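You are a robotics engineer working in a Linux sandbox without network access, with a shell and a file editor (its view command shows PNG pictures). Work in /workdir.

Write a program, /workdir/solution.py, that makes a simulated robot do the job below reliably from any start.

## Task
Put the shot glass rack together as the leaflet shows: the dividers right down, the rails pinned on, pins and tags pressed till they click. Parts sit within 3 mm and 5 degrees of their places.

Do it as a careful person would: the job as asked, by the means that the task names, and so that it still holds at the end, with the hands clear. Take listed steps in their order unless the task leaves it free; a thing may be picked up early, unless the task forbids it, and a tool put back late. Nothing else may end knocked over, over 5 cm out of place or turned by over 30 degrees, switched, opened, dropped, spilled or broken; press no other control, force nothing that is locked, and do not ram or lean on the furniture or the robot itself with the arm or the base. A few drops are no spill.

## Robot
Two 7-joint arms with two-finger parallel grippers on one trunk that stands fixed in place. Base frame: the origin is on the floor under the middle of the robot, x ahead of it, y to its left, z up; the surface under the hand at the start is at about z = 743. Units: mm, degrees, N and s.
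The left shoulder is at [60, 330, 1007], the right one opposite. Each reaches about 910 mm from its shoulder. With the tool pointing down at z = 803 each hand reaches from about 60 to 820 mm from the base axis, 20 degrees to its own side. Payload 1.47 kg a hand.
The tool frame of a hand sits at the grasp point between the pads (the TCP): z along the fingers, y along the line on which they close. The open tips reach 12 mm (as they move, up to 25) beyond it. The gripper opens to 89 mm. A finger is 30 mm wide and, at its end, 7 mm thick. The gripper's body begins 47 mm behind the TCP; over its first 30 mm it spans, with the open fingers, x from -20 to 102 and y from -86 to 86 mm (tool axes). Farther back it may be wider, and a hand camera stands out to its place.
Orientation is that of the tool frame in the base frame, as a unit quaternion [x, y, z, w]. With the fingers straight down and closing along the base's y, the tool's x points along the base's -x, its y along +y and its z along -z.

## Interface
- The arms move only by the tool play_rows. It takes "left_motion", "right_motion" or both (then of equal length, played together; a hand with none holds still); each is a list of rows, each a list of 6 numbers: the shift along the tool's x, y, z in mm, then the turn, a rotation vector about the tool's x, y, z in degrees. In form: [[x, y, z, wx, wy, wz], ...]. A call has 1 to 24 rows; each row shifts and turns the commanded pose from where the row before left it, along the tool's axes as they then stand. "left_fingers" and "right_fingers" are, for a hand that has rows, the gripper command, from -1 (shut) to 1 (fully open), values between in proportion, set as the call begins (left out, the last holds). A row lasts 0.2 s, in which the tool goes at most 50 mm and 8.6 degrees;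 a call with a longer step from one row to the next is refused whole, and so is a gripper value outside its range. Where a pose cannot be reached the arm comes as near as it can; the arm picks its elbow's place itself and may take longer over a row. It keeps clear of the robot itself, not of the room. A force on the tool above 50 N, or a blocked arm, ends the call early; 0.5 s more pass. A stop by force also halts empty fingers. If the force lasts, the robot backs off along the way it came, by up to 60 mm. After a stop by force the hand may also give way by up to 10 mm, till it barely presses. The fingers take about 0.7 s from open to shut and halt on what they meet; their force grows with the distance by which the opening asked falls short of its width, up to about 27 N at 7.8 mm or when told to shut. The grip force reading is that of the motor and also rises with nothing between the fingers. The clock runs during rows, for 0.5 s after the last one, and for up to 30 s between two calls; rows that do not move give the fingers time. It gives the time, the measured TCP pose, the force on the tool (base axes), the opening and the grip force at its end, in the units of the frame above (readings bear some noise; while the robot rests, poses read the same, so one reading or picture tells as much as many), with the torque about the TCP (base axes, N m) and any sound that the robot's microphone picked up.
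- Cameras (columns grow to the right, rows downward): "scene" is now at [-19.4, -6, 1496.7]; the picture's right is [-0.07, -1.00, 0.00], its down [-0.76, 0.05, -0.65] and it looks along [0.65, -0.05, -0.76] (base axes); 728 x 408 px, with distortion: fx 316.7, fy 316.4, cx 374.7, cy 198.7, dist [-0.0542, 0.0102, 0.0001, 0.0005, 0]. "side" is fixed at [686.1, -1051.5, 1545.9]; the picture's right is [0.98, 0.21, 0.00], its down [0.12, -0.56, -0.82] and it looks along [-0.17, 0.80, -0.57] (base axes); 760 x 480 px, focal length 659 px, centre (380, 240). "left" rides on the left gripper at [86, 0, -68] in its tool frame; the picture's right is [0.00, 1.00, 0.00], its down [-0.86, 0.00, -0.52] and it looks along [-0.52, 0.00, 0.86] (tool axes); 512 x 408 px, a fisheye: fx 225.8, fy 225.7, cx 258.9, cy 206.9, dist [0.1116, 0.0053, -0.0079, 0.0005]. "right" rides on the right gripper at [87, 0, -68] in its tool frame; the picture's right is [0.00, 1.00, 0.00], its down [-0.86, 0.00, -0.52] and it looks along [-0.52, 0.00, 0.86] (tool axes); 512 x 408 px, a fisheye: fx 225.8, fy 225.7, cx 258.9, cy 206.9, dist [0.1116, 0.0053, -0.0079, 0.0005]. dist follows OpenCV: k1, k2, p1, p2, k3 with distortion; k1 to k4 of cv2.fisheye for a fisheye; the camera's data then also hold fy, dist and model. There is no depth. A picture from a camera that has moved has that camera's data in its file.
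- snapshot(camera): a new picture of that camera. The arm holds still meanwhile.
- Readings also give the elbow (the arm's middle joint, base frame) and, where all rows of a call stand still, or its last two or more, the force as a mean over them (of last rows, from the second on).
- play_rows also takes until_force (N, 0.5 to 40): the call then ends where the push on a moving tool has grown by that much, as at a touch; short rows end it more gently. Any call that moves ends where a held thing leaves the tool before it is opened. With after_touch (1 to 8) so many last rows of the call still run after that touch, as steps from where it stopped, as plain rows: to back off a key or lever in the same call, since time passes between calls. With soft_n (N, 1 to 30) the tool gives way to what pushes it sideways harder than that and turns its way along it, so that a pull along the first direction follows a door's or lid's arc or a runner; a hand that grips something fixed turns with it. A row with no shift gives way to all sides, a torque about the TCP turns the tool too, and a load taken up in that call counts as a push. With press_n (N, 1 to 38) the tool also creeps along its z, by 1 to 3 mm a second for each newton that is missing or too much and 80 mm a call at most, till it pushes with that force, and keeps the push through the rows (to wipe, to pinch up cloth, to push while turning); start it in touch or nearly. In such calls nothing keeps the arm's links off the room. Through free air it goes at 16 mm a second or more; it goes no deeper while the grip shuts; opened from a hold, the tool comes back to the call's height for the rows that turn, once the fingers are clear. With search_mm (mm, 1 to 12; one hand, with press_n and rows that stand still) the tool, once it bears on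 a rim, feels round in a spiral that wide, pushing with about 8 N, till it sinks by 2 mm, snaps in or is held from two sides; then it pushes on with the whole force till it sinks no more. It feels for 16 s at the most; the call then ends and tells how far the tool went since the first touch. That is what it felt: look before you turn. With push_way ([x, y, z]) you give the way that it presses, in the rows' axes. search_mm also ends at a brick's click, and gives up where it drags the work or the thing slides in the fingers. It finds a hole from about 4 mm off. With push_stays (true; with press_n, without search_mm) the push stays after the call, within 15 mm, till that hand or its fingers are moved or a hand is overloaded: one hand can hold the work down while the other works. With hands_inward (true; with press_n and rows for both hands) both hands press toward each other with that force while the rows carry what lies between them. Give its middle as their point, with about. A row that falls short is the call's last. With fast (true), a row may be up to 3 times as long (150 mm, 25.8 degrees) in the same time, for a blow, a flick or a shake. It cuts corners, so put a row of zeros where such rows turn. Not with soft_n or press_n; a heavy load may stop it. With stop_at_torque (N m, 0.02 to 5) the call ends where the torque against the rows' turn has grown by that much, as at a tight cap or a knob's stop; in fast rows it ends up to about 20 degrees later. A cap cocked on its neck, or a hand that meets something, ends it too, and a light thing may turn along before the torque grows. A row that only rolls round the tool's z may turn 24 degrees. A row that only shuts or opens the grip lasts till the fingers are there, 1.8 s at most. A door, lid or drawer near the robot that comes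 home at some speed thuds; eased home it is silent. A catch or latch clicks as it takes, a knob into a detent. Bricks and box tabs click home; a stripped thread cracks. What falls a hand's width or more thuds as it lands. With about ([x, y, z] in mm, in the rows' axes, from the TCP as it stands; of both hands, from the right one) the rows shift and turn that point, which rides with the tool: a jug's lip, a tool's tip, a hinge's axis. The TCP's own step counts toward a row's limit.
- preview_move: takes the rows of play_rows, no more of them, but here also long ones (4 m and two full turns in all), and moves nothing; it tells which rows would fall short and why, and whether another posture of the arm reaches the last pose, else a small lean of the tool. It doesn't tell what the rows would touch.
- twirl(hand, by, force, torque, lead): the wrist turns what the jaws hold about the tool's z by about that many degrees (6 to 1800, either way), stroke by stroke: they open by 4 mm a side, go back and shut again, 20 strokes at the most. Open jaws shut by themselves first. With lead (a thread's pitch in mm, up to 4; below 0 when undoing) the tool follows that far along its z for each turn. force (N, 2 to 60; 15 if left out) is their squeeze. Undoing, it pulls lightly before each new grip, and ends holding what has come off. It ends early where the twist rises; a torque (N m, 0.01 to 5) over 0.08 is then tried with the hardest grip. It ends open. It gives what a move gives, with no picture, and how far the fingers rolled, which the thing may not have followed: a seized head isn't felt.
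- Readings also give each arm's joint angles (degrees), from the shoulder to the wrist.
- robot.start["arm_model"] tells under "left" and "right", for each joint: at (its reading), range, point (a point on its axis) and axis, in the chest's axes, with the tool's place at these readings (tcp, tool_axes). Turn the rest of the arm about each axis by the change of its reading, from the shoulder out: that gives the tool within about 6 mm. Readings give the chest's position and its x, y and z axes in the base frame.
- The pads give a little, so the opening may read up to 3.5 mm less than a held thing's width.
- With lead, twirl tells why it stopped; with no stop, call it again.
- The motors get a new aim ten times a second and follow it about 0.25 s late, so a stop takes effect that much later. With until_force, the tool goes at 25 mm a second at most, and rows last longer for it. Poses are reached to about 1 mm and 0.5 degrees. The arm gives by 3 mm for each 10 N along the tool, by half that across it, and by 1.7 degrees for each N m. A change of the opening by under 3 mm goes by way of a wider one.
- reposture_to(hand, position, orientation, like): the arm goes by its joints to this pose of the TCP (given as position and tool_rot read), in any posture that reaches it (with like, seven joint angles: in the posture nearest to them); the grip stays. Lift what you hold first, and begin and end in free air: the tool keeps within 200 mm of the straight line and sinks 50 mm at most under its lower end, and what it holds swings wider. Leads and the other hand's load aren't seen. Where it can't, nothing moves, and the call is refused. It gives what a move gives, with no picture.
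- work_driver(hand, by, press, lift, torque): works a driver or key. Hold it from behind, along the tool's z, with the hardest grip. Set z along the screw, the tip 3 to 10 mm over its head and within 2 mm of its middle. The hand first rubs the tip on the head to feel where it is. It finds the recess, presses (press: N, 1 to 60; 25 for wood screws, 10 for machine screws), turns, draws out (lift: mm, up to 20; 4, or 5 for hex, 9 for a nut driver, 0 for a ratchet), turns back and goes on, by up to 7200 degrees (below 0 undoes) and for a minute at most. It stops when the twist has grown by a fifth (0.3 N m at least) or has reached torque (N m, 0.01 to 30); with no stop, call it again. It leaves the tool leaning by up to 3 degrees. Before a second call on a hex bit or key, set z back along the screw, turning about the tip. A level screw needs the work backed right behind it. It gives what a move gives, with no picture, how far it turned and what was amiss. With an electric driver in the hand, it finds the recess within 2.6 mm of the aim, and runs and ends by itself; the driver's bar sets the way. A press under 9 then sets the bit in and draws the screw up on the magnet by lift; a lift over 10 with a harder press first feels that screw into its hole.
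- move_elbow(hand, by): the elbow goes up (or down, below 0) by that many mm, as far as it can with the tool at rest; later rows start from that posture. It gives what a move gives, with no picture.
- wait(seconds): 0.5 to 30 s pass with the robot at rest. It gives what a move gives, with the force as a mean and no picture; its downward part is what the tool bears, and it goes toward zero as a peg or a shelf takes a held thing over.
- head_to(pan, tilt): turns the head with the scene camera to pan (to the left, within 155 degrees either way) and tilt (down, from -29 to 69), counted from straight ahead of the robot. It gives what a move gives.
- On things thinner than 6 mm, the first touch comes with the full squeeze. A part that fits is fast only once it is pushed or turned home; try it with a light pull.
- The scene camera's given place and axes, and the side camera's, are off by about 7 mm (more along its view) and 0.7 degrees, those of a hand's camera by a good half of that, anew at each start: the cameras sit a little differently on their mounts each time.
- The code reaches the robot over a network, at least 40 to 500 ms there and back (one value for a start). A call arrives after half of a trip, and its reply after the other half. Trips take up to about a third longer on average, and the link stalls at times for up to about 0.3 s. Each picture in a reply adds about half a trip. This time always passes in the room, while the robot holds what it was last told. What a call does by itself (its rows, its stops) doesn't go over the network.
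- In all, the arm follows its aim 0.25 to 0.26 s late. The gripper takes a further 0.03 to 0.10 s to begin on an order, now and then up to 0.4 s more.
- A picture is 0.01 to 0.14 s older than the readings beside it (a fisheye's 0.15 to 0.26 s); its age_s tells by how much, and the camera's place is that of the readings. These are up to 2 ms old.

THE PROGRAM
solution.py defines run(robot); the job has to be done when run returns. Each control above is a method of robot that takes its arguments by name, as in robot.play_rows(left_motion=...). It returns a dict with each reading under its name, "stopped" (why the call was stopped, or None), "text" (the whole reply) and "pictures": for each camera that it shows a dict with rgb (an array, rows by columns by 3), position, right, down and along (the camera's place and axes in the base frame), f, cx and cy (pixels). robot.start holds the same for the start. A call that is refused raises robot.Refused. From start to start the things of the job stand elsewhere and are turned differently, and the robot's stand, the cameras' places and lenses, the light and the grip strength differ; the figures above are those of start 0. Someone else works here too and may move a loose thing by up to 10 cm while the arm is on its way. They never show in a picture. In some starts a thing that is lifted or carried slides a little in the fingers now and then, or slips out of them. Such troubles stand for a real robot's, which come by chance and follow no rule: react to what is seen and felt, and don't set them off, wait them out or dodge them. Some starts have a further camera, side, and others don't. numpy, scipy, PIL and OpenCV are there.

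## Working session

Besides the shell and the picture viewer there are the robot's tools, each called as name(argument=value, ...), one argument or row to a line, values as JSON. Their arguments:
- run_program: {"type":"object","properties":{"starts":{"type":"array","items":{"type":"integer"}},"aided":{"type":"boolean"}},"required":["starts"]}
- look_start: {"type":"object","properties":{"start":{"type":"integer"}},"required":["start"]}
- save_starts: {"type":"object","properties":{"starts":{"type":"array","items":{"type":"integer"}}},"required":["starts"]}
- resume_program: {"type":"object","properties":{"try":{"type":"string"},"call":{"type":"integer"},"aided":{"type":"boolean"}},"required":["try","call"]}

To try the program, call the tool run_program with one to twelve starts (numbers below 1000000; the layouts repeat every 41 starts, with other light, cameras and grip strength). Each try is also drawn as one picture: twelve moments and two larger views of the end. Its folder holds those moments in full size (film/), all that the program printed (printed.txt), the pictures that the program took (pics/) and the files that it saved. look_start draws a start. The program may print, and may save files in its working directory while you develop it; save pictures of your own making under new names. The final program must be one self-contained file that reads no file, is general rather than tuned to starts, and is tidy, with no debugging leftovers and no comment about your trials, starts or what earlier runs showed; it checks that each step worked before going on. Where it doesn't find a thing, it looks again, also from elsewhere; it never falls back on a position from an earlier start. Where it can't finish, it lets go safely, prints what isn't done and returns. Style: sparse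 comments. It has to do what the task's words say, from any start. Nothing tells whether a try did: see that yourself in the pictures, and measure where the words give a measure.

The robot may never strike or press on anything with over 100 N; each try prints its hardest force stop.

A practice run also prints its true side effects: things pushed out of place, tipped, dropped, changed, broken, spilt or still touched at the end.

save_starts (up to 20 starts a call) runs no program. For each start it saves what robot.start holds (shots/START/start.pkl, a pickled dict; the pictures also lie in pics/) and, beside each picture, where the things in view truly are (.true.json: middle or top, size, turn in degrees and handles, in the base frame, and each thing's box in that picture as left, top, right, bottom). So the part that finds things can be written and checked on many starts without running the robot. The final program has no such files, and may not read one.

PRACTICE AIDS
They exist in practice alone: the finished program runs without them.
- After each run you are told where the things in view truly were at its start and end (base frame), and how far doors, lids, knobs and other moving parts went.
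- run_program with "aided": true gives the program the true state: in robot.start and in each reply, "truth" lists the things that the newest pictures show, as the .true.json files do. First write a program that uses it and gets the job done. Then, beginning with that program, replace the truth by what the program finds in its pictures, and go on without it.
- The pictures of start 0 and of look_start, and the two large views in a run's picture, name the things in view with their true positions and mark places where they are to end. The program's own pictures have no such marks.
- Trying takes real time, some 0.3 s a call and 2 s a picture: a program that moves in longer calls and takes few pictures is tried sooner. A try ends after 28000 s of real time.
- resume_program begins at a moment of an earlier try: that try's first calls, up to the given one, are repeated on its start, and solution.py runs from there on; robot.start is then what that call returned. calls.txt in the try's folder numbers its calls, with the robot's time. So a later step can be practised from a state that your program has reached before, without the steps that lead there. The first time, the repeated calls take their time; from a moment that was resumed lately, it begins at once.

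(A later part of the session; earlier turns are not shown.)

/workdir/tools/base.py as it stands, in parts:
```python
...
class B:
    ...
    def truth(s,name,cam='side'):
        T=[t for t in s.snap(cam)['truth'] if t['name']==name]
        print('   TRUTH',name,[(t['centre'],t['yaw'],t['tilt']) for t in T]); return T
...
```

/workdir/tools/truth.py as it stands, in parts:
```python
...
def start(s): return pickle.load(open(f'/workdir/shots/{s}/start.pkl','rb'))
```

View /workdir/view/a.png

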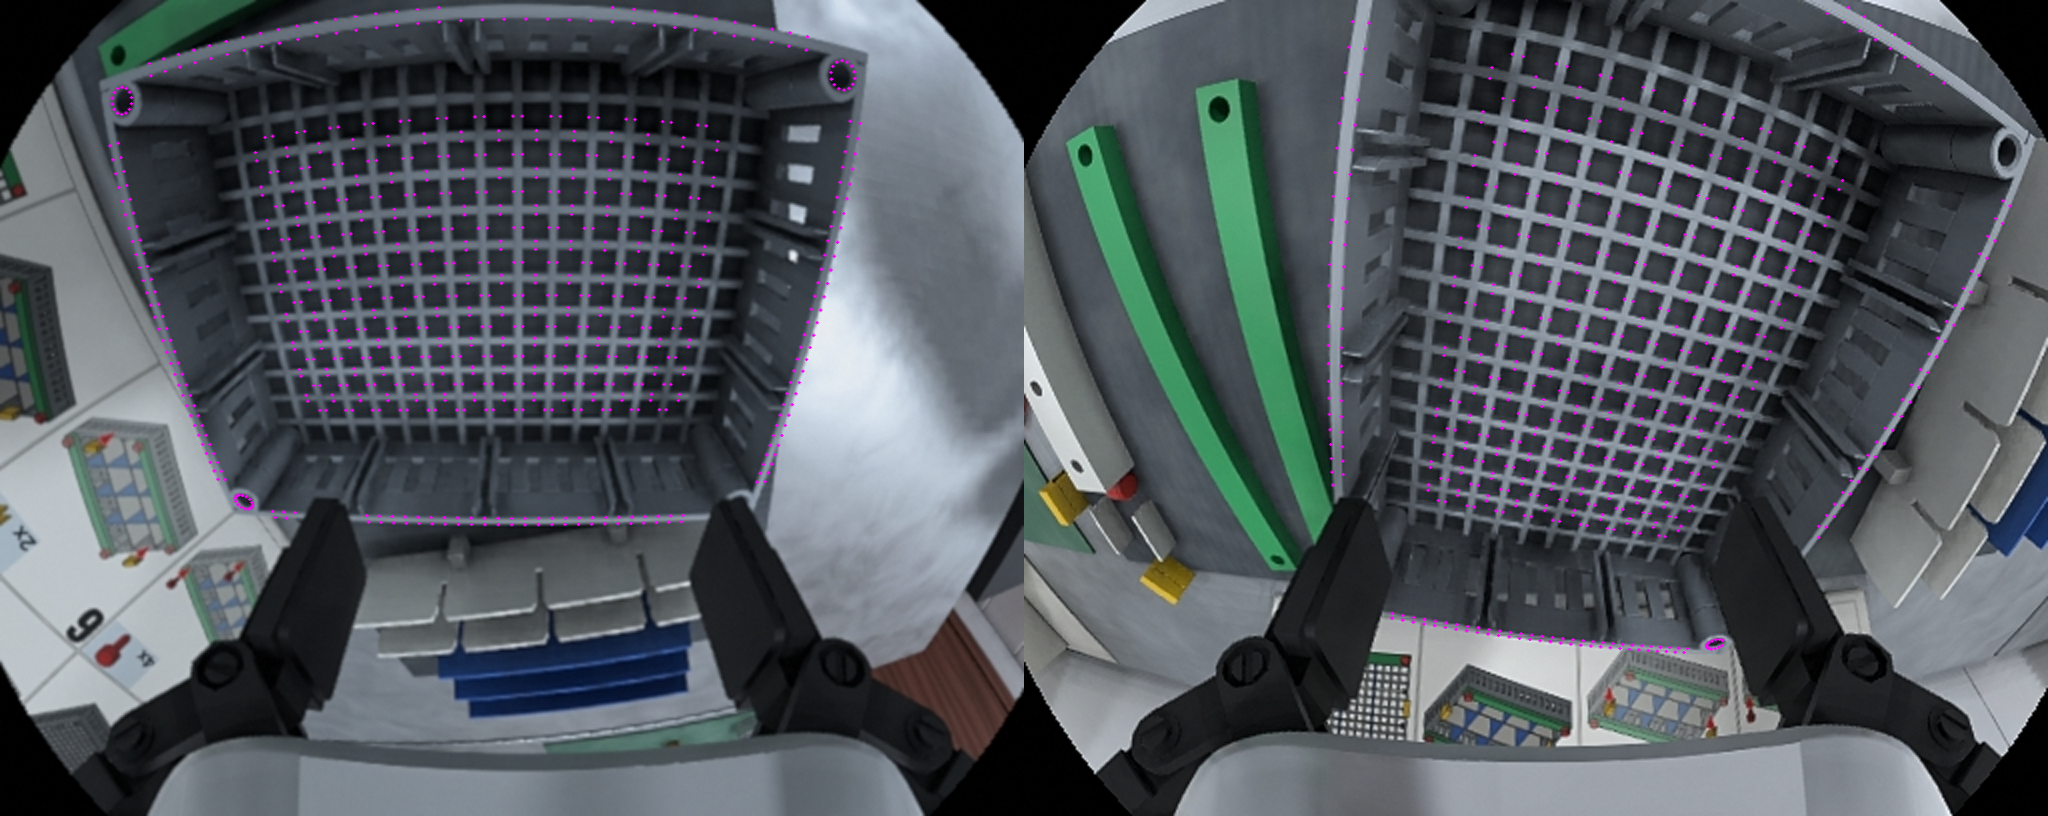

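```bash
cd /workdir && ls -la . src tools runs && cat src/a_geometry.py
```

```text
.:
total 48
drwxr-xr-x  9 agent agent 4096 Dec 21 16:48 .
drwxr-xr-x 22 root  root  4096 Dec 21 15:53 ..
drwxr-xr-x  2 agent agent 4096 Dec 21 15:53 pics
drwxr-xr-x  6 agent agent 4096 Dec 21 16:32 runs
drwxr-xr-x 62 agent agent 4096 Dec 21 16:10 shots
-rw-r--r--  1 agent agent 6167 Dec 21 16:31 solution.py
drwxr-xr-x  2 agent agent 4096 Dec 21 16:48 src
drwxr-xr-x  3 agent agent 4096 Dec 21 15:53 start0
drwxr-xr-x  2 agent agent 4096 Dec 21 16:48 tools
drwxr-xr-x  2 agent agent 4096 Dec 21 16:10 view

runs:
total 24
drwxr-xr-x 6 agent agent 4096 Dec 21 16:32 .
drwxr-xr-x 9 agent agent 4096 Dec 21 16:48 ..
drwxr-xr-x 4 agent agent 4096 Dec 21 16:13 004_start0
drwxr-xr-x 4 agent agent 4096 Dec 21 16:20 005_start0
drwxr-xr-x 4 agent agent 4096 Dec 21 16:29 006_start0
drwxr-xr-x 4 agent agent 4096 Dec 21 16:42 007_start0

src:
total 32
drwxr-xr-x 2 agent agent  4096 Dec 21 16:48 .
drwxr-xr-x 9 agent agent  4096 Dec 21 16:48 ..
-rw-r--r-- 1 agent agent  4770 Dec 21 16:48 a_geometry.py
-rw-r--r-- 1 agent agent  2769 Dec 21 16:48 b_parts.py
-rw-r--r-- 1 agent agent 11840 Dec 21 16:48 c_vision.py

tools:
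total 32
drwxr-xr-x 2 agent agent 4096 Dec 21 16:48 .
drwxr-xr-x 9 agent agent 4096 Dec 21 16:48 ..
-rw-r--r-- 1 agent agent 2649 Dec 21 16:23 base.py
-rw-r--r-- 1 agent agent 1104 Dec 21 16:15 cam0.py
-rw-r--r-- 1 agent agent 1464 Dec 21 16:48 lib.py
-rw-r--r-- 1 agent agent  858 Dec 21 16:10 mosaic.py
-rw-r--r-- 1 agent agent  766 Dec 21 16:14 tile.py
-rw-r--r-- 1 agent agent  361 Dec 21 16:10 truth.py
"""Puts the shot glass rack together.

The rack is stood on the bench in front of the mat, where both arms reach it. Parts are found by
fitting their outlines to the hand cameras' pictures; parts that lie flat go from hand to hand so
that each is put in from straight above.
"""
import itertools

import cv2
import numpy as np
from scipy.spatial.transform import Rotation

X, Y, Z = np.eye(3)
HANDS = ("left", "right")
OTHER = {"left": "right", "right": "left"}
SIDE = {"left": 1.0, "right": -1.0}
MAT_Z, BENCH_Z = 743.0, 740.0


class Setback(Exception):
    """A step did not work; it may be tried again."""


def vec(*values):
    return np.array(values, float)


def unit(v):
    return v / (np.linalg.norm(v, axis=-1, keepdims=True) + 1e-12)


def turn(axis, degrees):
    return Rotation.from_rotvec(np.radians(degrees) * np.asarray(axis, float)).as_matrix()


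def turn_vector(R):
    return np.degrees(Rotation.from_matrix(R).as_rotvec())


def turn_between(a, b):
    axis = np.cross(a, b)
    if np.linalg.norm(axis) < 1e-9:
        axis = np.cross(a, X if abs(a[0]) < 0.9 else Y)
    return turn(unit(axis), angle(a, b))


def angle(a, b):
    return np.degrees(np.arccos(np.clip(unit(a) @ unit(b), -1, 1)))


def heading(v):
    return np.degrees(np.arctan2(v[1], v[0]))


def level(degrees):
    return vec(np.cos(np.radians(degrees)), np.sin(np.radians(degrees)), 0)


def at_height(p, z):
    return vec(p[0], p[1], z)


def down(yaw=0.0, pitch=0.0, roll=0.0):
    """Tool axes. At yaw 0 the camera is on the robot's side; pitch swings the fingers away from it."""
    return turn(Z, yaw) @ turn(Y, -pitch) @ turn(X, roll) @ np.diag([-1.0, 1.0, -1.0])


class Pose:
    def __init__(self, p=(0, 0, 0), R=np.eye(3)):
        self.p, self.R = np.array(p, float), np.array(R, float)

    def __call__(self, points):
        return np.asarray(points, float) @ self.R.T + self.p

    def __matmul__(self, other):
        return Pose(self(other.p), self.R @ other.R)

    def local(self, points):
        return (np.asarray(points, float) - self.p) @ self.R

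    def inverse(self):
        return Pose(-self.p @ self.R, self.R.T)

    def shifted(self, by):
        return Pose(self.p + by, self.R)

    def nudged(self, step):
        """Shift (mm) and turn (degrees) in the pose's own axes."""
        return self @ Pose(step[:3], Rotation.from_rotvec(np.radians(step[3:])).as_matrix())

    def offset_to(self, other):
        return np.r_[self.local(other.p), turn_vector(self.R.T @ other.R)]

    @property
    def yaw(self):
        return heading(self.R[:, 0])


def flat(p, yaw=0.0):
    return Pose(p, turn(Z, yaw))


class Box:
    def __init__(self, pose, half):
        self.pose, self.half = pose, np.array(half, float)

    @staticmethod
    def span(x, y, z):
        limits = np.sort(np.array([x, y, z], float))
        return Box(Pose(limits.mean(1)), (limits[:, 1] - limits[:, 0]) / 2)

    def moved(self, pose):
        return Box(pose @ self.pose, self.half)

    def corners(self):
        return self.pose(np.array(list(itertools.product((-1, 1), repeat=3))) * self.half)

    def skin(self, spacing):
        axes = [np.linspace(-h, h, int(np.ceil(2 * h / spacing)) + 1) for h in self.half]
        points = np.stack(np.meshgrid(*axes), -1).reshape(-1, 3)
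        return self.pose(points[(np.abs(points) > self.half - 1e-6).any(1)])

    def distance(self, points):
        d = np.abs(self.pose.local(points)) - self.half
        return np.linalg.norm(np.maximum(d, 0), axis=-1) + np.minimum(d.max(-1), 0)

    def hides(self, eye, points, margin=0.0):
        start, rays = self.pose.local(eye), (points - eye) @ self.pose.R
        rays = np.where(np.abs(rays) < 1e-9, 1e-9, rays)
        a, b = (-self.half - margin - start) / rays, (self.half + margin - start) / rays
        enter, leave = np.minimum(a, b).max(-1), np.maximum(a, b).min(-1)
        short = 1 - (2.0 + 2 * margin) / np.linalg.norm(rays, axis=-1)
        return (enter < leave) & (leave > 0) & (enter < short)


def tip_reach(gap):
    """How far the finger tips stand out beyond the TCP at this opening."""
    return float(np.interp(gap, [0, 9, 18, 31, 44, 67, 89], [24.6, 25.1, 25.1, 24.8, 23.8, 19.6, 12.2]))


def finger_boxes(gap):
    g, tip = gap / 2, tip_reach(gap)
    boxes = []
    for s in (-1, 1):
        boxes += [Box.span((-15, 15), (s * g, s * (g + 7.2)), (tip - 16, tip)),
                  Box.span((-15, 15), (s * g, s * (g + 11)), (tip - 40, tip - 16)),
                  Box.span((-17, 17), (s * g, s * (g + 22)), (tip - 62, tip - 40)),
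                  Box.span((-17, 17), (s * g, s * max(g + 42, 62)), (-75, tip - 56))]
    return boxes


HAND_BODY = [Box.span((-24, 45), (-58, 58), (-150, -47)), Box.span((45, 112), (-24, 24), (-110, -47))]
```

```bash
cd /workdir && cat src/b_parts.py src/c_vision.py tools/lib.py tools/truth.py
```

```text
def line_marks(a, b, outward, spacing, face=Z):
    """Points along an edge of a bright face: place, way along, way off the face, and the face's normal."""
    a, b = np.array(a, float), np.array(b, float)
    n = max(1, int(round(np.linalg.norm(b - a) / spacing)))
    return np.array([[a + (b - a) * (i + 0.5) / n, unit(b - a), outward, face] for i in range(n)], float)


def strip_marks(a, b, width, spacing):
    a, b = np.array(a, float), np.array(b, float)
    across = np.cross(unit(b - a), Z)
    return np.concatenate([line_marks(a + s * across * width / 2, b + s * across * width / 2, s * across, spacing)
                           for s in (-1, 1)])


def hole_marks(centre, radius, face=Z, count=14):
    return np.array([[centre + radius * level(a), level(a + 90), -level(a), face]
                     for a in np.arange(count) * 360 / count], float)


def rings(*profile):
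    return np.array([r * level(a) + z * Z for r, z in profile for a in range(0, 360, 15)])


class Shape:
    """A part: convex pieces for its outline, marked edges, and boxes for hiding and for clearance."""

    def __init__(self, name, colour, boxes, hulls=(), marks=(), spacing=6.0):
        self.name, self.colour, self.boxes, self.hulls, self.spacing = name, colour, boxes, hulls, spacing
        self.marks = np.concatenate(marks) if len(marks) else np.zeros((0, 4, 3))


class Thing:
    def __init__(self, shape, pose, quality=1.0):
        self.shape, self.pose, self.quality = shape, pose, quality

    def boxes(self):
        return [box.moved(self.pose) for box in self.shape.boxes]


RACK_L, RACK_W, RACK_H, WALL, FLOOR = 124.0, 94.0, 60.0, 4.0, 5.0
POST_X, POST_Y = 115.0, 85.0
GRID_X, GRID_Y = 15.0, 15.0
PLATE_H = 27.0
RAIL_H = 6.0
PIN_H, PIN_HEAD = 18.5, 12.0
TAG_H, TAG_CAP = 12.5, 10.0


def rack_shape(with_floor):
    marks, boxes = [], []
    for s in (-1, 1):
        x, y = s * (RACK_L - WALL / 2), s * (RACK_W - WALL / 2)
        marks += [strip_marks((-104, y, RACK_H), (104, y, RACK_H), WALL, 6),
                  strip_marks((x, -74, RACK_H), (x, 74, RACK_H), WALL, 5)]
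        marks += [hole_marks(vec(s * POST_X, t * POST_Y, RACK_H), 4.5) for t in (-1, 1)]
        boxes += [Box.span((-RACK_L, RACK_L), (y - 2, y + 2), (0, RACK_H)),
                  Box.span((x - 2, x + 2), (-RACK_W, RACK_W), (0, RACK_H))]
    if with_floor:
        marks += [strip_marks((i * GRID_X, -5 * GRID_Y, FLOOR), (i * GRID_X, 5 * GRID_Y, FLOOR), 3.6, GRID_Y)
                  for i in range(-6, 7)]
        marks += [strip_marks((-7 * GRID_X, i * GRID_Y, FLOOR), (7 * GRID_X, i * GRID_Y, FLOOR), 3.6, GRID_X)
                  for i in range(-4, 5)]
    return Shape("rack", "grey", boxes, marks=marks)


RACK, RACK_WITH_FLOOR = rack_shape(False), rack_shape(True)


def sample(image, uv):
    points = np.asarray(uv, np.float32).reshape(-1, 2)
    rows = -(-len(points) // 1024)
    grid = np.zeros((max(rows, 1) * 1024, 2), np.float32)
    grid[:len(points)] = points
    values = cv2.remap(image, grid.reshape(-1, 1024, 2), None, cv2.INTER_LINEAR)
    return values.reshape(-1)[:len(points)].reshape(np.shape(uv)[:-1])


class View:
    """One picture of a hand camera. mounts holds each camera's correction."""

    def __init__(self, picture, hand, mounts, grippers):
        self.hand, self.mounts, self.grippers = hand, mounts, grippers
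        axes = np.array([picture["right"], picture["down"], picture["along"]], float).T
        self.given = Pose(picture["position"], Rotation.from_matrix(axes).as_matrix())
        self.focal = vec(picture["f"], picture.get("fy", picture["f"]))
        self.centre = vec(picture["cx"], picture["cy"])
        self.dist = np.array(picture["dist"], float)
        self.rgb = np.asarray(picture["rgb"])
        self.channels = {}
        rows, columns = np.indices(self.rgb.shape[:2])
        self.inside = np.hypot(columns - self.centre[0], rows - self.centre[1]) < 262
        self.inside[:3] = self.inside[-55:] = self.inside[:, :3] = self.inside[:, -3:] = False
        self.inside = self.inside.astype(np.float32)

    @property
    def pose(self):
        return self.given @ self.mounts[self.hand]

    def bend(self, t):
        k = self.dist
        return t * (1 + t * t * (k[0] + t * t * (k[1] + t * t * (k[2] + t * t * k[3]))))

    def pixels(self, local):
        r = np.hypot(local[..., 0], local[..., 1]) + 1e-9
        t = np.minimum(np.arctan2(r, local[..., 2]), 1.5)
        return local[..., :2] * (self.bend(t) / r)[..., None] * self.focal + self.centre

    def project(self, points):
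        return self.pixels(self.pose.local(points))

    def on_plane(self, uv, z):
        d = (np.asarray(uv, float) - self.centre) / self.focal
        r = np.linalg.norm(d, axis=-1, keepdims=True) + 1e-9
        table = np.linspace(0, 1.5, 600)
        t = np.interp(r, self.bend(table), table)
        rays = np.concatenate([d / r * np.sin(t), np.cos(t)], -1) @ self.pose.R.T
        return self.pose.p + rays * (z - self.pose.p[2]) / np.minimum(rays[..., 2:], -1e-3)

    def sees(self, points, boxes=()):
        eye = self.pose.p
        seen = sample(self.inside, self.project(points)) > 0.99
        for box in self.grippers:
            seen &= ~box.hides(eye, points, 1.5)
        for box in boxes:
            seen &= ~box.hides(eye, points, -0.3)
        return seen

    def balanced(self):
        if "rgb" not in self.channels:
            rgb = self.rgb.astype(np.float32)
            pixels = rgb[self.inside > 0]
            pixels = pixels[(pixels.min(1) > 35) & (pixels.max(1) < 240)]
            pixels = pixels[np.ptp(pixels, axis=1) < 0.3 * pixels.max(1)]
            if len(pixels) > 500:
                rgb /= np.median(pixels / pixels.mean(1, keepdims=True), axis=0)
            self.channels["rgb"] = rgb
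        return self.channels["rgb"]

    def channel(self, colour):
        """Brightness, or how far the colour stands out from grey."""
        if colour not in self.channels:
            r, g, b = np.moveaxis(self.balanced(), 2, 0)
            image = {"grey": lambda: 60 * np.log((r + g + b) / 3 + 25),
                     "red": lambda: r - np.maximum(g, b) - np.maximum(g - b, 0),
                     "yellow": lambda: np.minimum(r, g) - b - 0.5 * np.maximum(r - 1.4 * g, 0),
                     "green": lambda: g - np.maximum(r, b),
                     "blue": lambda: b - np.maximum(r, g)}[colour]()
            if colour != "grey":
                image = np.maximum(image, 0)
            self.channels[colour] = cv2.GaussianBlur(image.astype(np.float32), (0, 0), 0.6)
        return self.channels[colour]

    def mask(self, colour):
        key = colour + " mask"
        if key not in self.channels:
            share = self.channel(colour) / (cv2.GaussianBlur(self.balanced().max(2), (0, 0), 0.6) + 15)
            self.channels[key] = (share > (0.24 if colour in ("green", "blue") else 0.3)).astype(np.float32)
        return self.channels[key]

    def from_above(self, image, frame, half, step):
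        """The picture laid on the plane of frame; rows run along its x, columns along its y."""
        xs, ys = (np.arange(-h, h + step / 2, step) for h in half)
        points = frame(np.stack(np.meshgrid(xs, ys, [0.0], indexing="ij"), -1)[:, :, 0])
        coarse = self.sees(points[::3, ::3]).astype(np.uint8)
        seen = cv2.resize(coarse, points.shape[1::-1], interpolation=cv2.INTER_NEAREST)
        return sample(image, self.project(points)), seen > 0, points


def outline(shape, eye):
    """Points, ways along and ways outward of the shape's outline as seen from eye (own axes)."""
    ahead = unit(-eye)
    across = unit(np.cross(ahead, Z if abs(ahead[2]) < 0.9 else X))
    axes = np.array([across, np.cross(ahead, across), ahead]).T

    def flatten(points):
        c = (points - eye) @ axes
        return c[:, :2] / np.maximum(c[:, 2:], 1.0) * np.linalg.norm(eye)

    loops = [hull[cv2.convexHull(flatten(hull).astype(np.float32), returnPoints=False)[:, 0]] for hull in shape.hulls]
    found = [np.zeros((0, 3, 3))]
    for loop in loops:
        sides = np.roll(loop, -1, 0) - loop
        rays = unit(loop + sides / 2 - eye)
        ends = np.cumsum(np.linalg.norm(np.cross(sides, rays), axis=1))
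        at = np.arange(shape.spacing / 2, ends[-1], shape.spacing)
        i = np.searchsorted(ends, at)
        starts = np.r_[0, ends[:-1]]
        points = loop[i] + sides[i] * ((at - starts[i]) / (ends[i] - starts[i]))[:, None]
        outward = unit(np.cross(sides[i], points - eye))
        outward *= np.sign(np.sum(outward * (points - loop.mean(0)), axis=1))[:, None]
        keep = np.ones(len(points), bool)
        for other in loops:
            if other is not loop:
                a, q = flatten(other), flatten(points + outward)
                d = np.roll(a, -1, 0) - a
                turns = d[:, 0] * (q[:, None, 1] - a[:, 1]) - d[:, 1] * (q[:, None, 0] - a[:, 0])
                keep &= ~((turns > 0).all(1) | (turns < 0).all(1))
        found.append(np.stack([points, unit(sides[i]), outward], 1)[keep])
    return np.concatenate(found)


def edge_points(view, thing, boxes):
    """For each kind of edge that the view should show: channel, polarity, points, pixels, normals."""
    shape, pose = thing.shape, thing.pose
    eye = pose.local(view.pose.p)
    facing = np.sum(unit(eye - shape.marks[:, 0]) * shape.marks[:, 3], axis=1) > 0.25
    kinds = [(shape.marks[facing, :3], "grey", 1, list(boxes) + thing.boxes())]
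    if len(shape.hulls):
        kinds.append((outline(shape, eye), shape.colour, 0 if shape.colour == "grey" else 1, boxes))
    for edges, colour, polarity, hiding in kinds:
        if not len(edges):
            continue
        edges = edges[view.sees(pose(edges[:, 0]), hiding)]
        if not len(edges):
            continue
        uv = view.project(pose(edges[:, 0]))
        along = unit(view.project(pose(edges[:, 0] + 0.2 * edges[:, 1])) - uv)
        normals = along[:, ::-1] * vec(1, -1)
        outward = view.project(pose(edges[:, 0] + 0.2 * edges[:, 2])) - uv
        normals *= np.where(np.sum(normals * outward, axis=1) < 0, -1, 1)[:, None]
        yield colour, polarity, edges[:, 0], uv, normals, along


def match_edges(view, thing, reach, boxes=()):
    """Seeks each edge across its way. Gives points, normals, pixels found and weights."""
    found = [(np.zeros((0, 3)), np.zeros((0, 2)), np.zeros((0, 2)), np.zeros(0))]
    offsets = np.arange(-reach - 1, reach + 1.01, 0.5)
    for colour, polarity, points, uv, normals, along in edge_points(view, thing, boxes):
        line = uv[:, None] + offsets[:, None] * normals[:, None]
        profile = sum(sample(view.channel(colour), line + k * along[:, None]) for k in (-1, 0, 1)) / 3
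        fall = profile[:, :-2] - profile[:, 2:]
        if not polarity:
            fall = np.abs(fall)
        middle = fall[:, 1:-1]
        peaks = np.where((middle >= fall[:, :-2]) & (middle > fall[:, 2:]), np.maximum(middle, 0), 0)
        best = np.argmax(np.sqrt(peaks) * np.exp(-0.5 * (offsets[2:-2] / (0.8 * reach)) ** 2), axis=1)
        rows = np.arange(len(uv))
        a, b, c = (fall[rows, best + k] for k in range(3))
        shift = offsets[best + 2] + 0.5 * np.clip(0.5 * (a - c) / np.minimum(a - 2 * b + c, -1e-6), -0.5, 0.5)
        least = 1.5 if colour == "grey" else 3.0
        weights = np.clip(peaks[rows, best] / least - 1, 0, 1)
        found.append((points, normals, uv + shift[:, None] * normals, weights))
    return tuple(np.concatenate(part) for part in zip(*found))


def misses(view, pose, match):
    return np.sum((view.project(pose(match[0])) - match[2]) * match[1], axis=1)


def solve(residuals, weights, prior, spread, scale):
    """A few robust Gauss-Newton steps from zero; prior is where the parameters' prior lies."""
    x = np.zeros(len(spread))
    base = residuals(x)
    J = np.stack([(residuals(step) - base) / 0.02 for step in np.eye(len(x)) * 0.02], 1)
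    for _ in range(5):
        w = weights / (1 + ((base + J @ x) / scale) ** 2) ** 2 / (2 * scale) ** 2
        x = np.linalg.solve(J.T @ (J * w[:, None]) + np.diag(spread ** -2.0), prior / spread ** 2 - J.T @ (w * base))
    return x


def fit(views, thing, spread, reaches=(5, 3, 2, 2), boxes=(), carriers=None):
    """Fits a thing to the views. spread: how far it may be from its guess, in mm and degrees (own axes)."""
    spread, guess, pose = np.array(spread, float), thing.pose, thing.pose
    for reach in reaches:
        matches = [match_edges(view, Thing(thing.shape, pose), reach, boxes) for view in views]
        weights = np.concatenate([match[3] for match in matches])
        if len(weights) < 12:
            return Thing(thing.shape, pose, 0.0)

        def residuals(step):
            moved = pose.nudged(step)
            return np.concatenate([misses(view, moved, match) for view, match in zip(views, matches)])

        step = solve(residuals, weights, pose.offset_to(guess), spread, 0.5 * reach)
        error = residuals(step)
        pose = pose.nudged(step)
    return Thing(thing.shape, pose, float(np.mean(weights * np.exp(-0.5 * (error / 0.7) ** 2))))


def calibrate(views, rack):
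    """Fits the cameras' mounts and the rack's pose together."""
    mounts = views[0].mounts
    hands = sorted({view.hand for view in views})
    # Each view is fitted alone first, as the mounts may be off by more than an edge search reaches.
    alone = [fit([view], Thing(RACK_WITH_FLOOR, rack), [5, 5, 5, 1, 1, 2], (6, 4, 3, 2)) for view in views]
    kept = [(view, match_edges(view, thing, 2)) for view, thing in zip(views, alone) if thing.quality > 0.55]
    if any(sum(view.hand == hand for view, _ in kept) < 3 for hand in hands):
        raise Setback("the rack is not clear enough to check the cameras on")
    weights = np.concatenate([match[3] for _, match in kept])
    spread = np.r_[20, 20, 1, 0.1, 0.1, 5, np.tile([5, 5, 5, 1, 1, 1], len(hands))]
    for scale in (8, 4, 2, 1, 0.6):
        before = dict(mounts)

        def residuals(step):
            for i, hand in enumerate(hands):
                mounts[hand] = before[hand].nudged(step[6 + 6 * i:12 + 6 * i])
            return np.concatenate([misses(view, rack.nudged(step[:6]), match) for view, match in kept])

        resting = flat(at_height(rack.p, MAT_Z), rack.yaw)
        prior = np.concatenate([rack.offset_to(resting)] + [mounts[hand].offset_to(Pose()) for hand in hands])
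        step = solve(residuals, weights, prior, spread, scale)
        error = residuals(step)
        rack = rack.nudged(step[:6])
    return rack, float(np.median(np.abs(error[weights > 0.5])))
import glob,pickle,sys,time
for _f in sorted(glob.glob('/workdir/src/[a-d]_*.py')): exec(compile(open(_f).read(),_f,'exec'))
np.set_printoptions(precision=2,suppress=True,linewidth=200)
def mkview(l,mounts):
    st=l['state']; boxes=[]
    for h in HANDS:
        T=Pose(st[h+'_position'],Rotation.from_quat(st[h+'_tool_rot']).as_matrix())
        boxes+=[b.moved(T) for b in finger_boxes(st[h+'_finger_gap'])+(HAND_BODY if h!=l['cam'] else [])]
    return View(l['pic'],l['cam'],mounts,boxes)
def draw(v,things,k=2,boxes=(),crop=None,matches=False):
    im=cv2.resize(v.rgb,None,fx=k,fy=k,interpolation=cv2.INTER_CUBIC)[...,::-1].copy(); pts=[]
    for t in things:
        for e in edge_points(v,t,boxes):
            for q in e[3]:
                pts.append(q); cv2.circle(im,tuple(np.round(((q+.5)*k-.5)*8).astype(int)),8,(255,0,255) if t.shape.colour!='red' else (0,255,0),-1,cv2.LINE_AA,3)
    if crop and pts:
        c=(np.mean(pts,0)*k).astype(int); im=np.pad(im,((crop,crop),(crop,crop),(0,0)))[c[1]:c[1]+2*crop,c[0]:c[0]+2*crop]
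    return im
def tile(ims,cols,out='/workdir/view/a.png'):
    H=max(i.shape[0] for i in ims);W=max(i.shape[1] for i in ims)
    ims=[np.pad(i,((0,H-i.shape[0]),(0,W-i.shape[1]),(0,0))) for i in ims]
    while len(ims)%cols: ims.append(ims[0]*0)
    cv2.imwrite(out,np.vstack([np.hstack(ims[i:i+cols]) for i in range(0,len(ims),cols)]))
def fmt(P): return '%s yaw %.2f tilt %.2f'%(np.round(P.p,2),P.yaw,angle(P.R[:,2],Z))
import json,glob,pickle
def truth(s):
    d={}
    for f in sorted(glob.glob(f'/workdir/shots/{s}/pics/*.true.json')):
        for t in json.load(open(f))['things']:
            d[(t['name'],tuple(t['centre']))]=t
    return sorted(d.values(),key=lambda t:(t['name'],t['centre'][1]))
def start(s): return pickle.load(open(f'/workdir/shots/{s}/start.pkl','rb'))
```

```bash
cd /workdir && cat tools/base.py && ls shots/0 shots/0/pics && python3 -c "
import sys; sys.path.insert(0,'tools')
from truth import *
for t in truth(0): print(t)
s=start(0); print(s.keys()); print(s['arm_model']); print({k:[kk for kk in v] for k,v in s['pictures'].items()})
"; ls runs/007_start0; cat runs/007_start0/calls.txt | head -20
```

```text
import numpy as np, cv2, time, os, pickle
from scipy.spatial.transform import Rotation as Rot
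def down(yaw=0,pitch=0,roll=0):
    return (Rot.from_euler('z',yaw,degrees=True)*Rot.from_euler('y',-pitch,degrees=True)*Rot.from_euler('x',roll,degrees=True)).as_matrix()@np.diag([-1.,1,-1])
def rot(ax,a): return Rot.from_euler(ax,a,degrees=True).as_matrix()
Z=[[0]*6]
V=lambda *a: np.array(a,float)
class B:
    def __init__(s,robot):
        s.r=robot; s.last=robot.start; s.log=[]
    def pose(s,h):
        return np.array(s.last[h+'_position'],float),Rot.from_quat(s.last[h+'_tool_rot']).as_matrix()
    def rows(s,h,p,R,step=45,ang=8):
        p0,R0=s.pose(h); p=np.array(p,float)
        rv=Rot.from_matrix(R0.T@R).as_rotvec()
        n=int(max(1,np.ceil(np.linalg.norm(p-p0)/step),np.ceil(np.degrees(np.linalg.norm(rv))/ang)))
        out=[]
        for i in range(n):
            Ri=R0@Rot.from_rotvec(rv*i/n).as_matrix()
            out.append([*map(float,Ri.T@(p-p0)/n),*map(float,np.degrees(rv)/n)])
        return out
    def show(s,h,t=''):
        l=s.last; print(' ',t,l['clock'],l[h+'_position'],'F',l[h+'_ft_force'],'gap',l[h+'_finger_gap'],l[h+'_gripper_force'],(l['stopped'] or '')[:70],{k:v for k,v in l.items() if not k.startswith(('left','right','chest','head','stopped')) and k not in('text','clock','truth','pictures','arm_model')} or '')
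    def play(s,h,rows,t=None,**k):
        s.last=s.r.play_rows(**{h+'_motion':rows},**k)
        if t is not None: s.show(h,t)
    def grip(s,h,gap,t=None): s.play(h,Z*4,t,**{h+'_fingers':max(-1,min(1,gap/44.5-1))})
    def go(s,h,p,R,step=45,tol=None,t=None,**k):
        for it in range(5):
            rows=s.rows(h,p,R,step)+Z*2
            while rows:
                s.play(h,rows[:24],**k); rows=rows[24:]
                if s.last['stopped']: break
            q,Q=s.pose(h); e=q-p; er=np.degrees(Rot.from_matrix(Q@R.T).as_rotvec())
            if s.last['stopped'] or tol is None or (np.abs(e).max()<tol and np.abs(er).max()<0.3): break
        if t is not None or tol or np.abs(e).max()>6 or np.abs(er).max()>2 or s.last['stopped']: s.show(h,'%s go %s it%d err %s %s'%(t,h,it,np.round(e,1),np.round(er,1)))
    def snap(s,cam,tag=''):
        r=s.r.snapshot(camera=cam)
        s.log.append(dict(tag=tag,cam=cam,pic=r['pictures'][cam],state={k:v for k,v in s.last.items() if k!='pictures'},truth=r.get('truth')))
        return r
    def truth(s,name,cam='side'):
        T=[t for t in s.snap(cam)['truth'] if t['name']==name]
        print('   TRUTH',name,[(t['centre'],t['yaw'],t['tilt']) for t in T]); return T
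    def save(s):
        pickle.dump(s.log,open('log.pkl','wb'))
shots/0:
pics
start.pkl

shots/0/pics:
000_left.json
000_left.png
000_left.true.json
000_right.json
000_right.png
000_right.true.json
000_scene.json
000_scene.png
000_scene.true.json
000_side.json
000_side.png
000_side.true.json
{'name': 'long divider', 'centre': [619.0, 195.0, 770.0], 'size': [239.0, 3.0, 54.0], 'yaw': 0.0, 'tilt': 0, 'foot_top_z': [743.0, 797.0], 'box': [420, 192, 529, 225]}
{'name': 'long divider', 'centre': [619.0, 231.0, 770.0], 'size': [239.0, 3.0, 54.0], 'yaw': 0.0, 'tilt': 0, 'foot_top_z': [743.0, 797.0], 'box': [423, 184, 530, 211]}
{'name': 'push pin', 'centre': [637.0, -345.0, 747.0], 'size': [18.0, 18.0, 37.0], 'yaw': -131.0, 'tilt': 77, 'foot_top_z': [734.0, 760.0], 'box': [436, 390, 455, 412]}
{'name': 'push pin', 'centre': [520.0, -343.0, 747.0], 'size': [18.0, 18.0, 37.0], 'yaw': -89.0, 'tilt': 77, 'foot_top_z': [733.0, 762.0], 'box': [362, 380, 386, 394]}
{'name': 'push pin', 'centre': [686.0, -273.0, 752.0], 'size': [18.0, 18.0, 37.0], 'yaw': 178.0, 'tilt': 90, 'foot_top_z': [743.0, 761.0], 'box': [478, 361, 490, 381]}
{'name': 'push pin', 'centre': [441.0, -264.0, 749.0], 'size': [18.0, 18.0, 37.0], 'yaw': 168.0, 'tilt': 90, 'foot_top_z': [740.0, 758.0], 'box': [333, 336, 348, 354]}
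{'name': 'rack tag', 'centre': [702.0, -332.0, 752.0], 'size': [10.0, 30.0, 25.0], 'yaw': 92.0, 'tilt': 0, 'foot_top_z': [740.0, 765.0], 'box': [480, 392, 501, 410]}
{'name': 'rack tag', 'centre': [769.0, -269.0, 755.0], 'size': [10.0, 30.0, 25.0], 'yaw': 130.0, 'tilt': 0, 'foot_top_z': [743.0, 768.0], 'box': [525, 367, 546, 387]}
{'name': 'short divider', 'centre': [619.0, 267.0, 770.0], 'size': [179.0, 3.0, 54.0], 'yaw': 0.0, 'tilt': 0, 'foot_top_z': [743.0, 797.0], 'box': [438, 177, 517, 203]}
{'name': 'short divider', 'centre': [619.0, 303.0, 770.0], 'size': [179.0, 3.0, 54.0], 'yaw': 0.0, 'tilt': 0, 'foot_top_z': [743.0, 797.0], 'box': [441, 170, 518, 187]}
{'name': 'short divider', 'centre': [619.0, 339.0, 770.0], 'size': [179.0, 3.0, 54.0], 'yaw': 0.0, 'tilt': 0, 'foot_top_z': [743.0, 797.0], 'box': [443, 163, 518, 181]}
{'name': 'shot glass rack', 'centre': [608.0, 26.0, 773.0], 'size': [248.0, 188.0, 60.0], 'yaw': -13.0, 'tilt': 0, 'foot_top_z': [743.0, 803.0], 'box': [383, 202, 534, 307]}
{'name': 'top rail', 'centre': [623.0, -176.0, 749.0], 'size': [248.0, 19.0, 12.0], 'yaw': 7.0, 'tilt': 0, 'foot_top_z': [743.0, 755.0], 'box': [382, 318, 524, 339]}
{'name': 'top rail', 'centre': [621.0, -120.0, 749.0], 'size': [248.0, 19.0, 12.0], 'yaw': -1.0, 'tilt': 0, 'foot_top_z': [743.0, 755.0], 'box': [389, 292, 525, 324]}
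{'name': 'wash jet', 'centre': [574.0, -450.0, 750.0], 'size': [18.0, 18.0, 15.0], 'yaw': -90.0, 'tilt': 0, 'foot_top_z': [743.0, 758.0], 'box': [388, 441, 400, 456]}
{'name': 'wash jet', 'centre': [626.0, -450.0, 750.0], 'size': [18.0, 18.0, 15.0], 'yaw': -90.0, 'tilt': 0, 'foot_top_z': [743.0, 758.0], 'box': [423, 448, 436, 463]}
dict_keys(['stopped', 'text', 'clock', 'left_position', 'left_tool_rot', 'left_ft_force', 'left_ft_torque', 'left_finger_gap', 'left_gripper_force', 'left_joint angles', 'left_elbow', 'right_position', 'right_tool_rot', 'right_ft_force', 'right_ft_torque', 'right_finger_gap', 'right_gripper_force', 'right_joint angles', 'right_elbow', 'chest position', 'chest axes', 'head pan, tilt', 'pictures', 'arm_model'])
{'left': {'at': [67.15, -12.56, -37.91, 122.65, -8.32, 67.54, -146.89], 'range': [[-175.0, 175.0], [-116.0, 118.0], [-175.0, 175.0], [-3.0, 181.0], [-175.0, 175.0], [-95.0, 178.0], [-175.0, 175.0]], 'point': [[60.0, 330.0, 0.0], [60.0, 330.0, 0.0], [35.3, 388.7, 286.0], [80.7, 364.0, 295.0], [376.5, 184.5, 235.0], [376.5, 184.5, 235.0], [440.1, 143.0, 138.0]], 'axis': [[0.0, 0.0, -1.0], [0.9215, 0.3883, 0.0], [0.0845, -0.2004, -0.9761], [0.4941, 0.8591, -0.1336], [-0.7741, 0.5047, 0.3822], [0.5462, 0.8377, 0.0], [0.0001, -0.0001, 1.0]], 'slides': [False, False, False, False, False, False, False], 'tcp': [440.1, 143.0, -11.8], 'tool_axes': [[-1.0, 0.0, 0.0001], [0.0, 1.0, 0.0001], [-0.0001, 0.0001, -1.0]]}, 'right': {'at': [76.56, -35.45, -57.95, 127.13, -30.49, 75.73, -147.62], 'range': [[-175.0, 175.0], [-116.0, 118.0], [-175.0, 175.0], [-3.0, 181.0], [-175.0, 175.0], [-95.0, 178.0], [-175.0, 175.0]], 'point': [[60.0, -330.0, 0.0], [60.0, -330.0, 0.0], [20.5, -495.3, 238.7], [69.0, -483.5, 254.8], [384.4, -330.3, 235.2], [384.4, -330.3,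 235.2], [448.6, -289.7, 138.2]], 'axis': [[0.0, 0.0, 1.0], [-0.9726, 0.2325, 0.0], [-0.1348, -0.5641, 0.8147], [-0.3556, 0.7949, 0.4916], [0.8188, 0.5186, -0.2464], [-0.5351, 0.8448, -0.0002], [0.0002, -0.0001, -1.0]], 'slides': [False, False, False, False, False, False, False], 'tcp': [448.7, -289.7, -11.6], 'tool_axes': [[-1.0, 0.0005, -0.0002], [0.0005, 1.0, -0.0001], [0.0002, -0.0001, -1.0]]}}
{'scene': ['position', 'right', 'down', 'along', 'f', 'cx', 'cy', 'fy', 'dist', 'model', 'age_s', 'rgb'], 'right': ['position', 'right', 'down', 'along', 'f', 'cx', 'cy', 'fy', 'dist', 'model', 'age_s', 'rgb'], 'left': ['position', 'right', 'down', 'along', 'f', 'cx', 'cy', 'fy', 'dist', 'model', 'age_s', 'rgb'], 'side': ['position', 'right', 'down', 'along', 'f', 'cx', 'cy', 'age_s', 'rgb']}
calls.txt
film
film.png
log.pkl
pics
printed.txt
solution.py
1 1.4 s play_rows
2 2.8 s play_rows
3 5.0 s play_rows
4 5.0 s snapshot
5 8.4 s play_rows
6 8.5 s snapshot
7 11.9 s play_rows
8 11.9 s snapshot
9 16.5 s play_rows
10 16.6 s snapshot
11 19.1 s play_rows
12 19.1 s snapshot
13 21.8 s play_rows
14 24.3 s play_rows
15 24.3 s snapshot
16 27.7 s play_rows
17 27.8 s snapshot
18 31.2 s play_rows
19 31.2 s snapshot
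20 35.9 s play_rows
```

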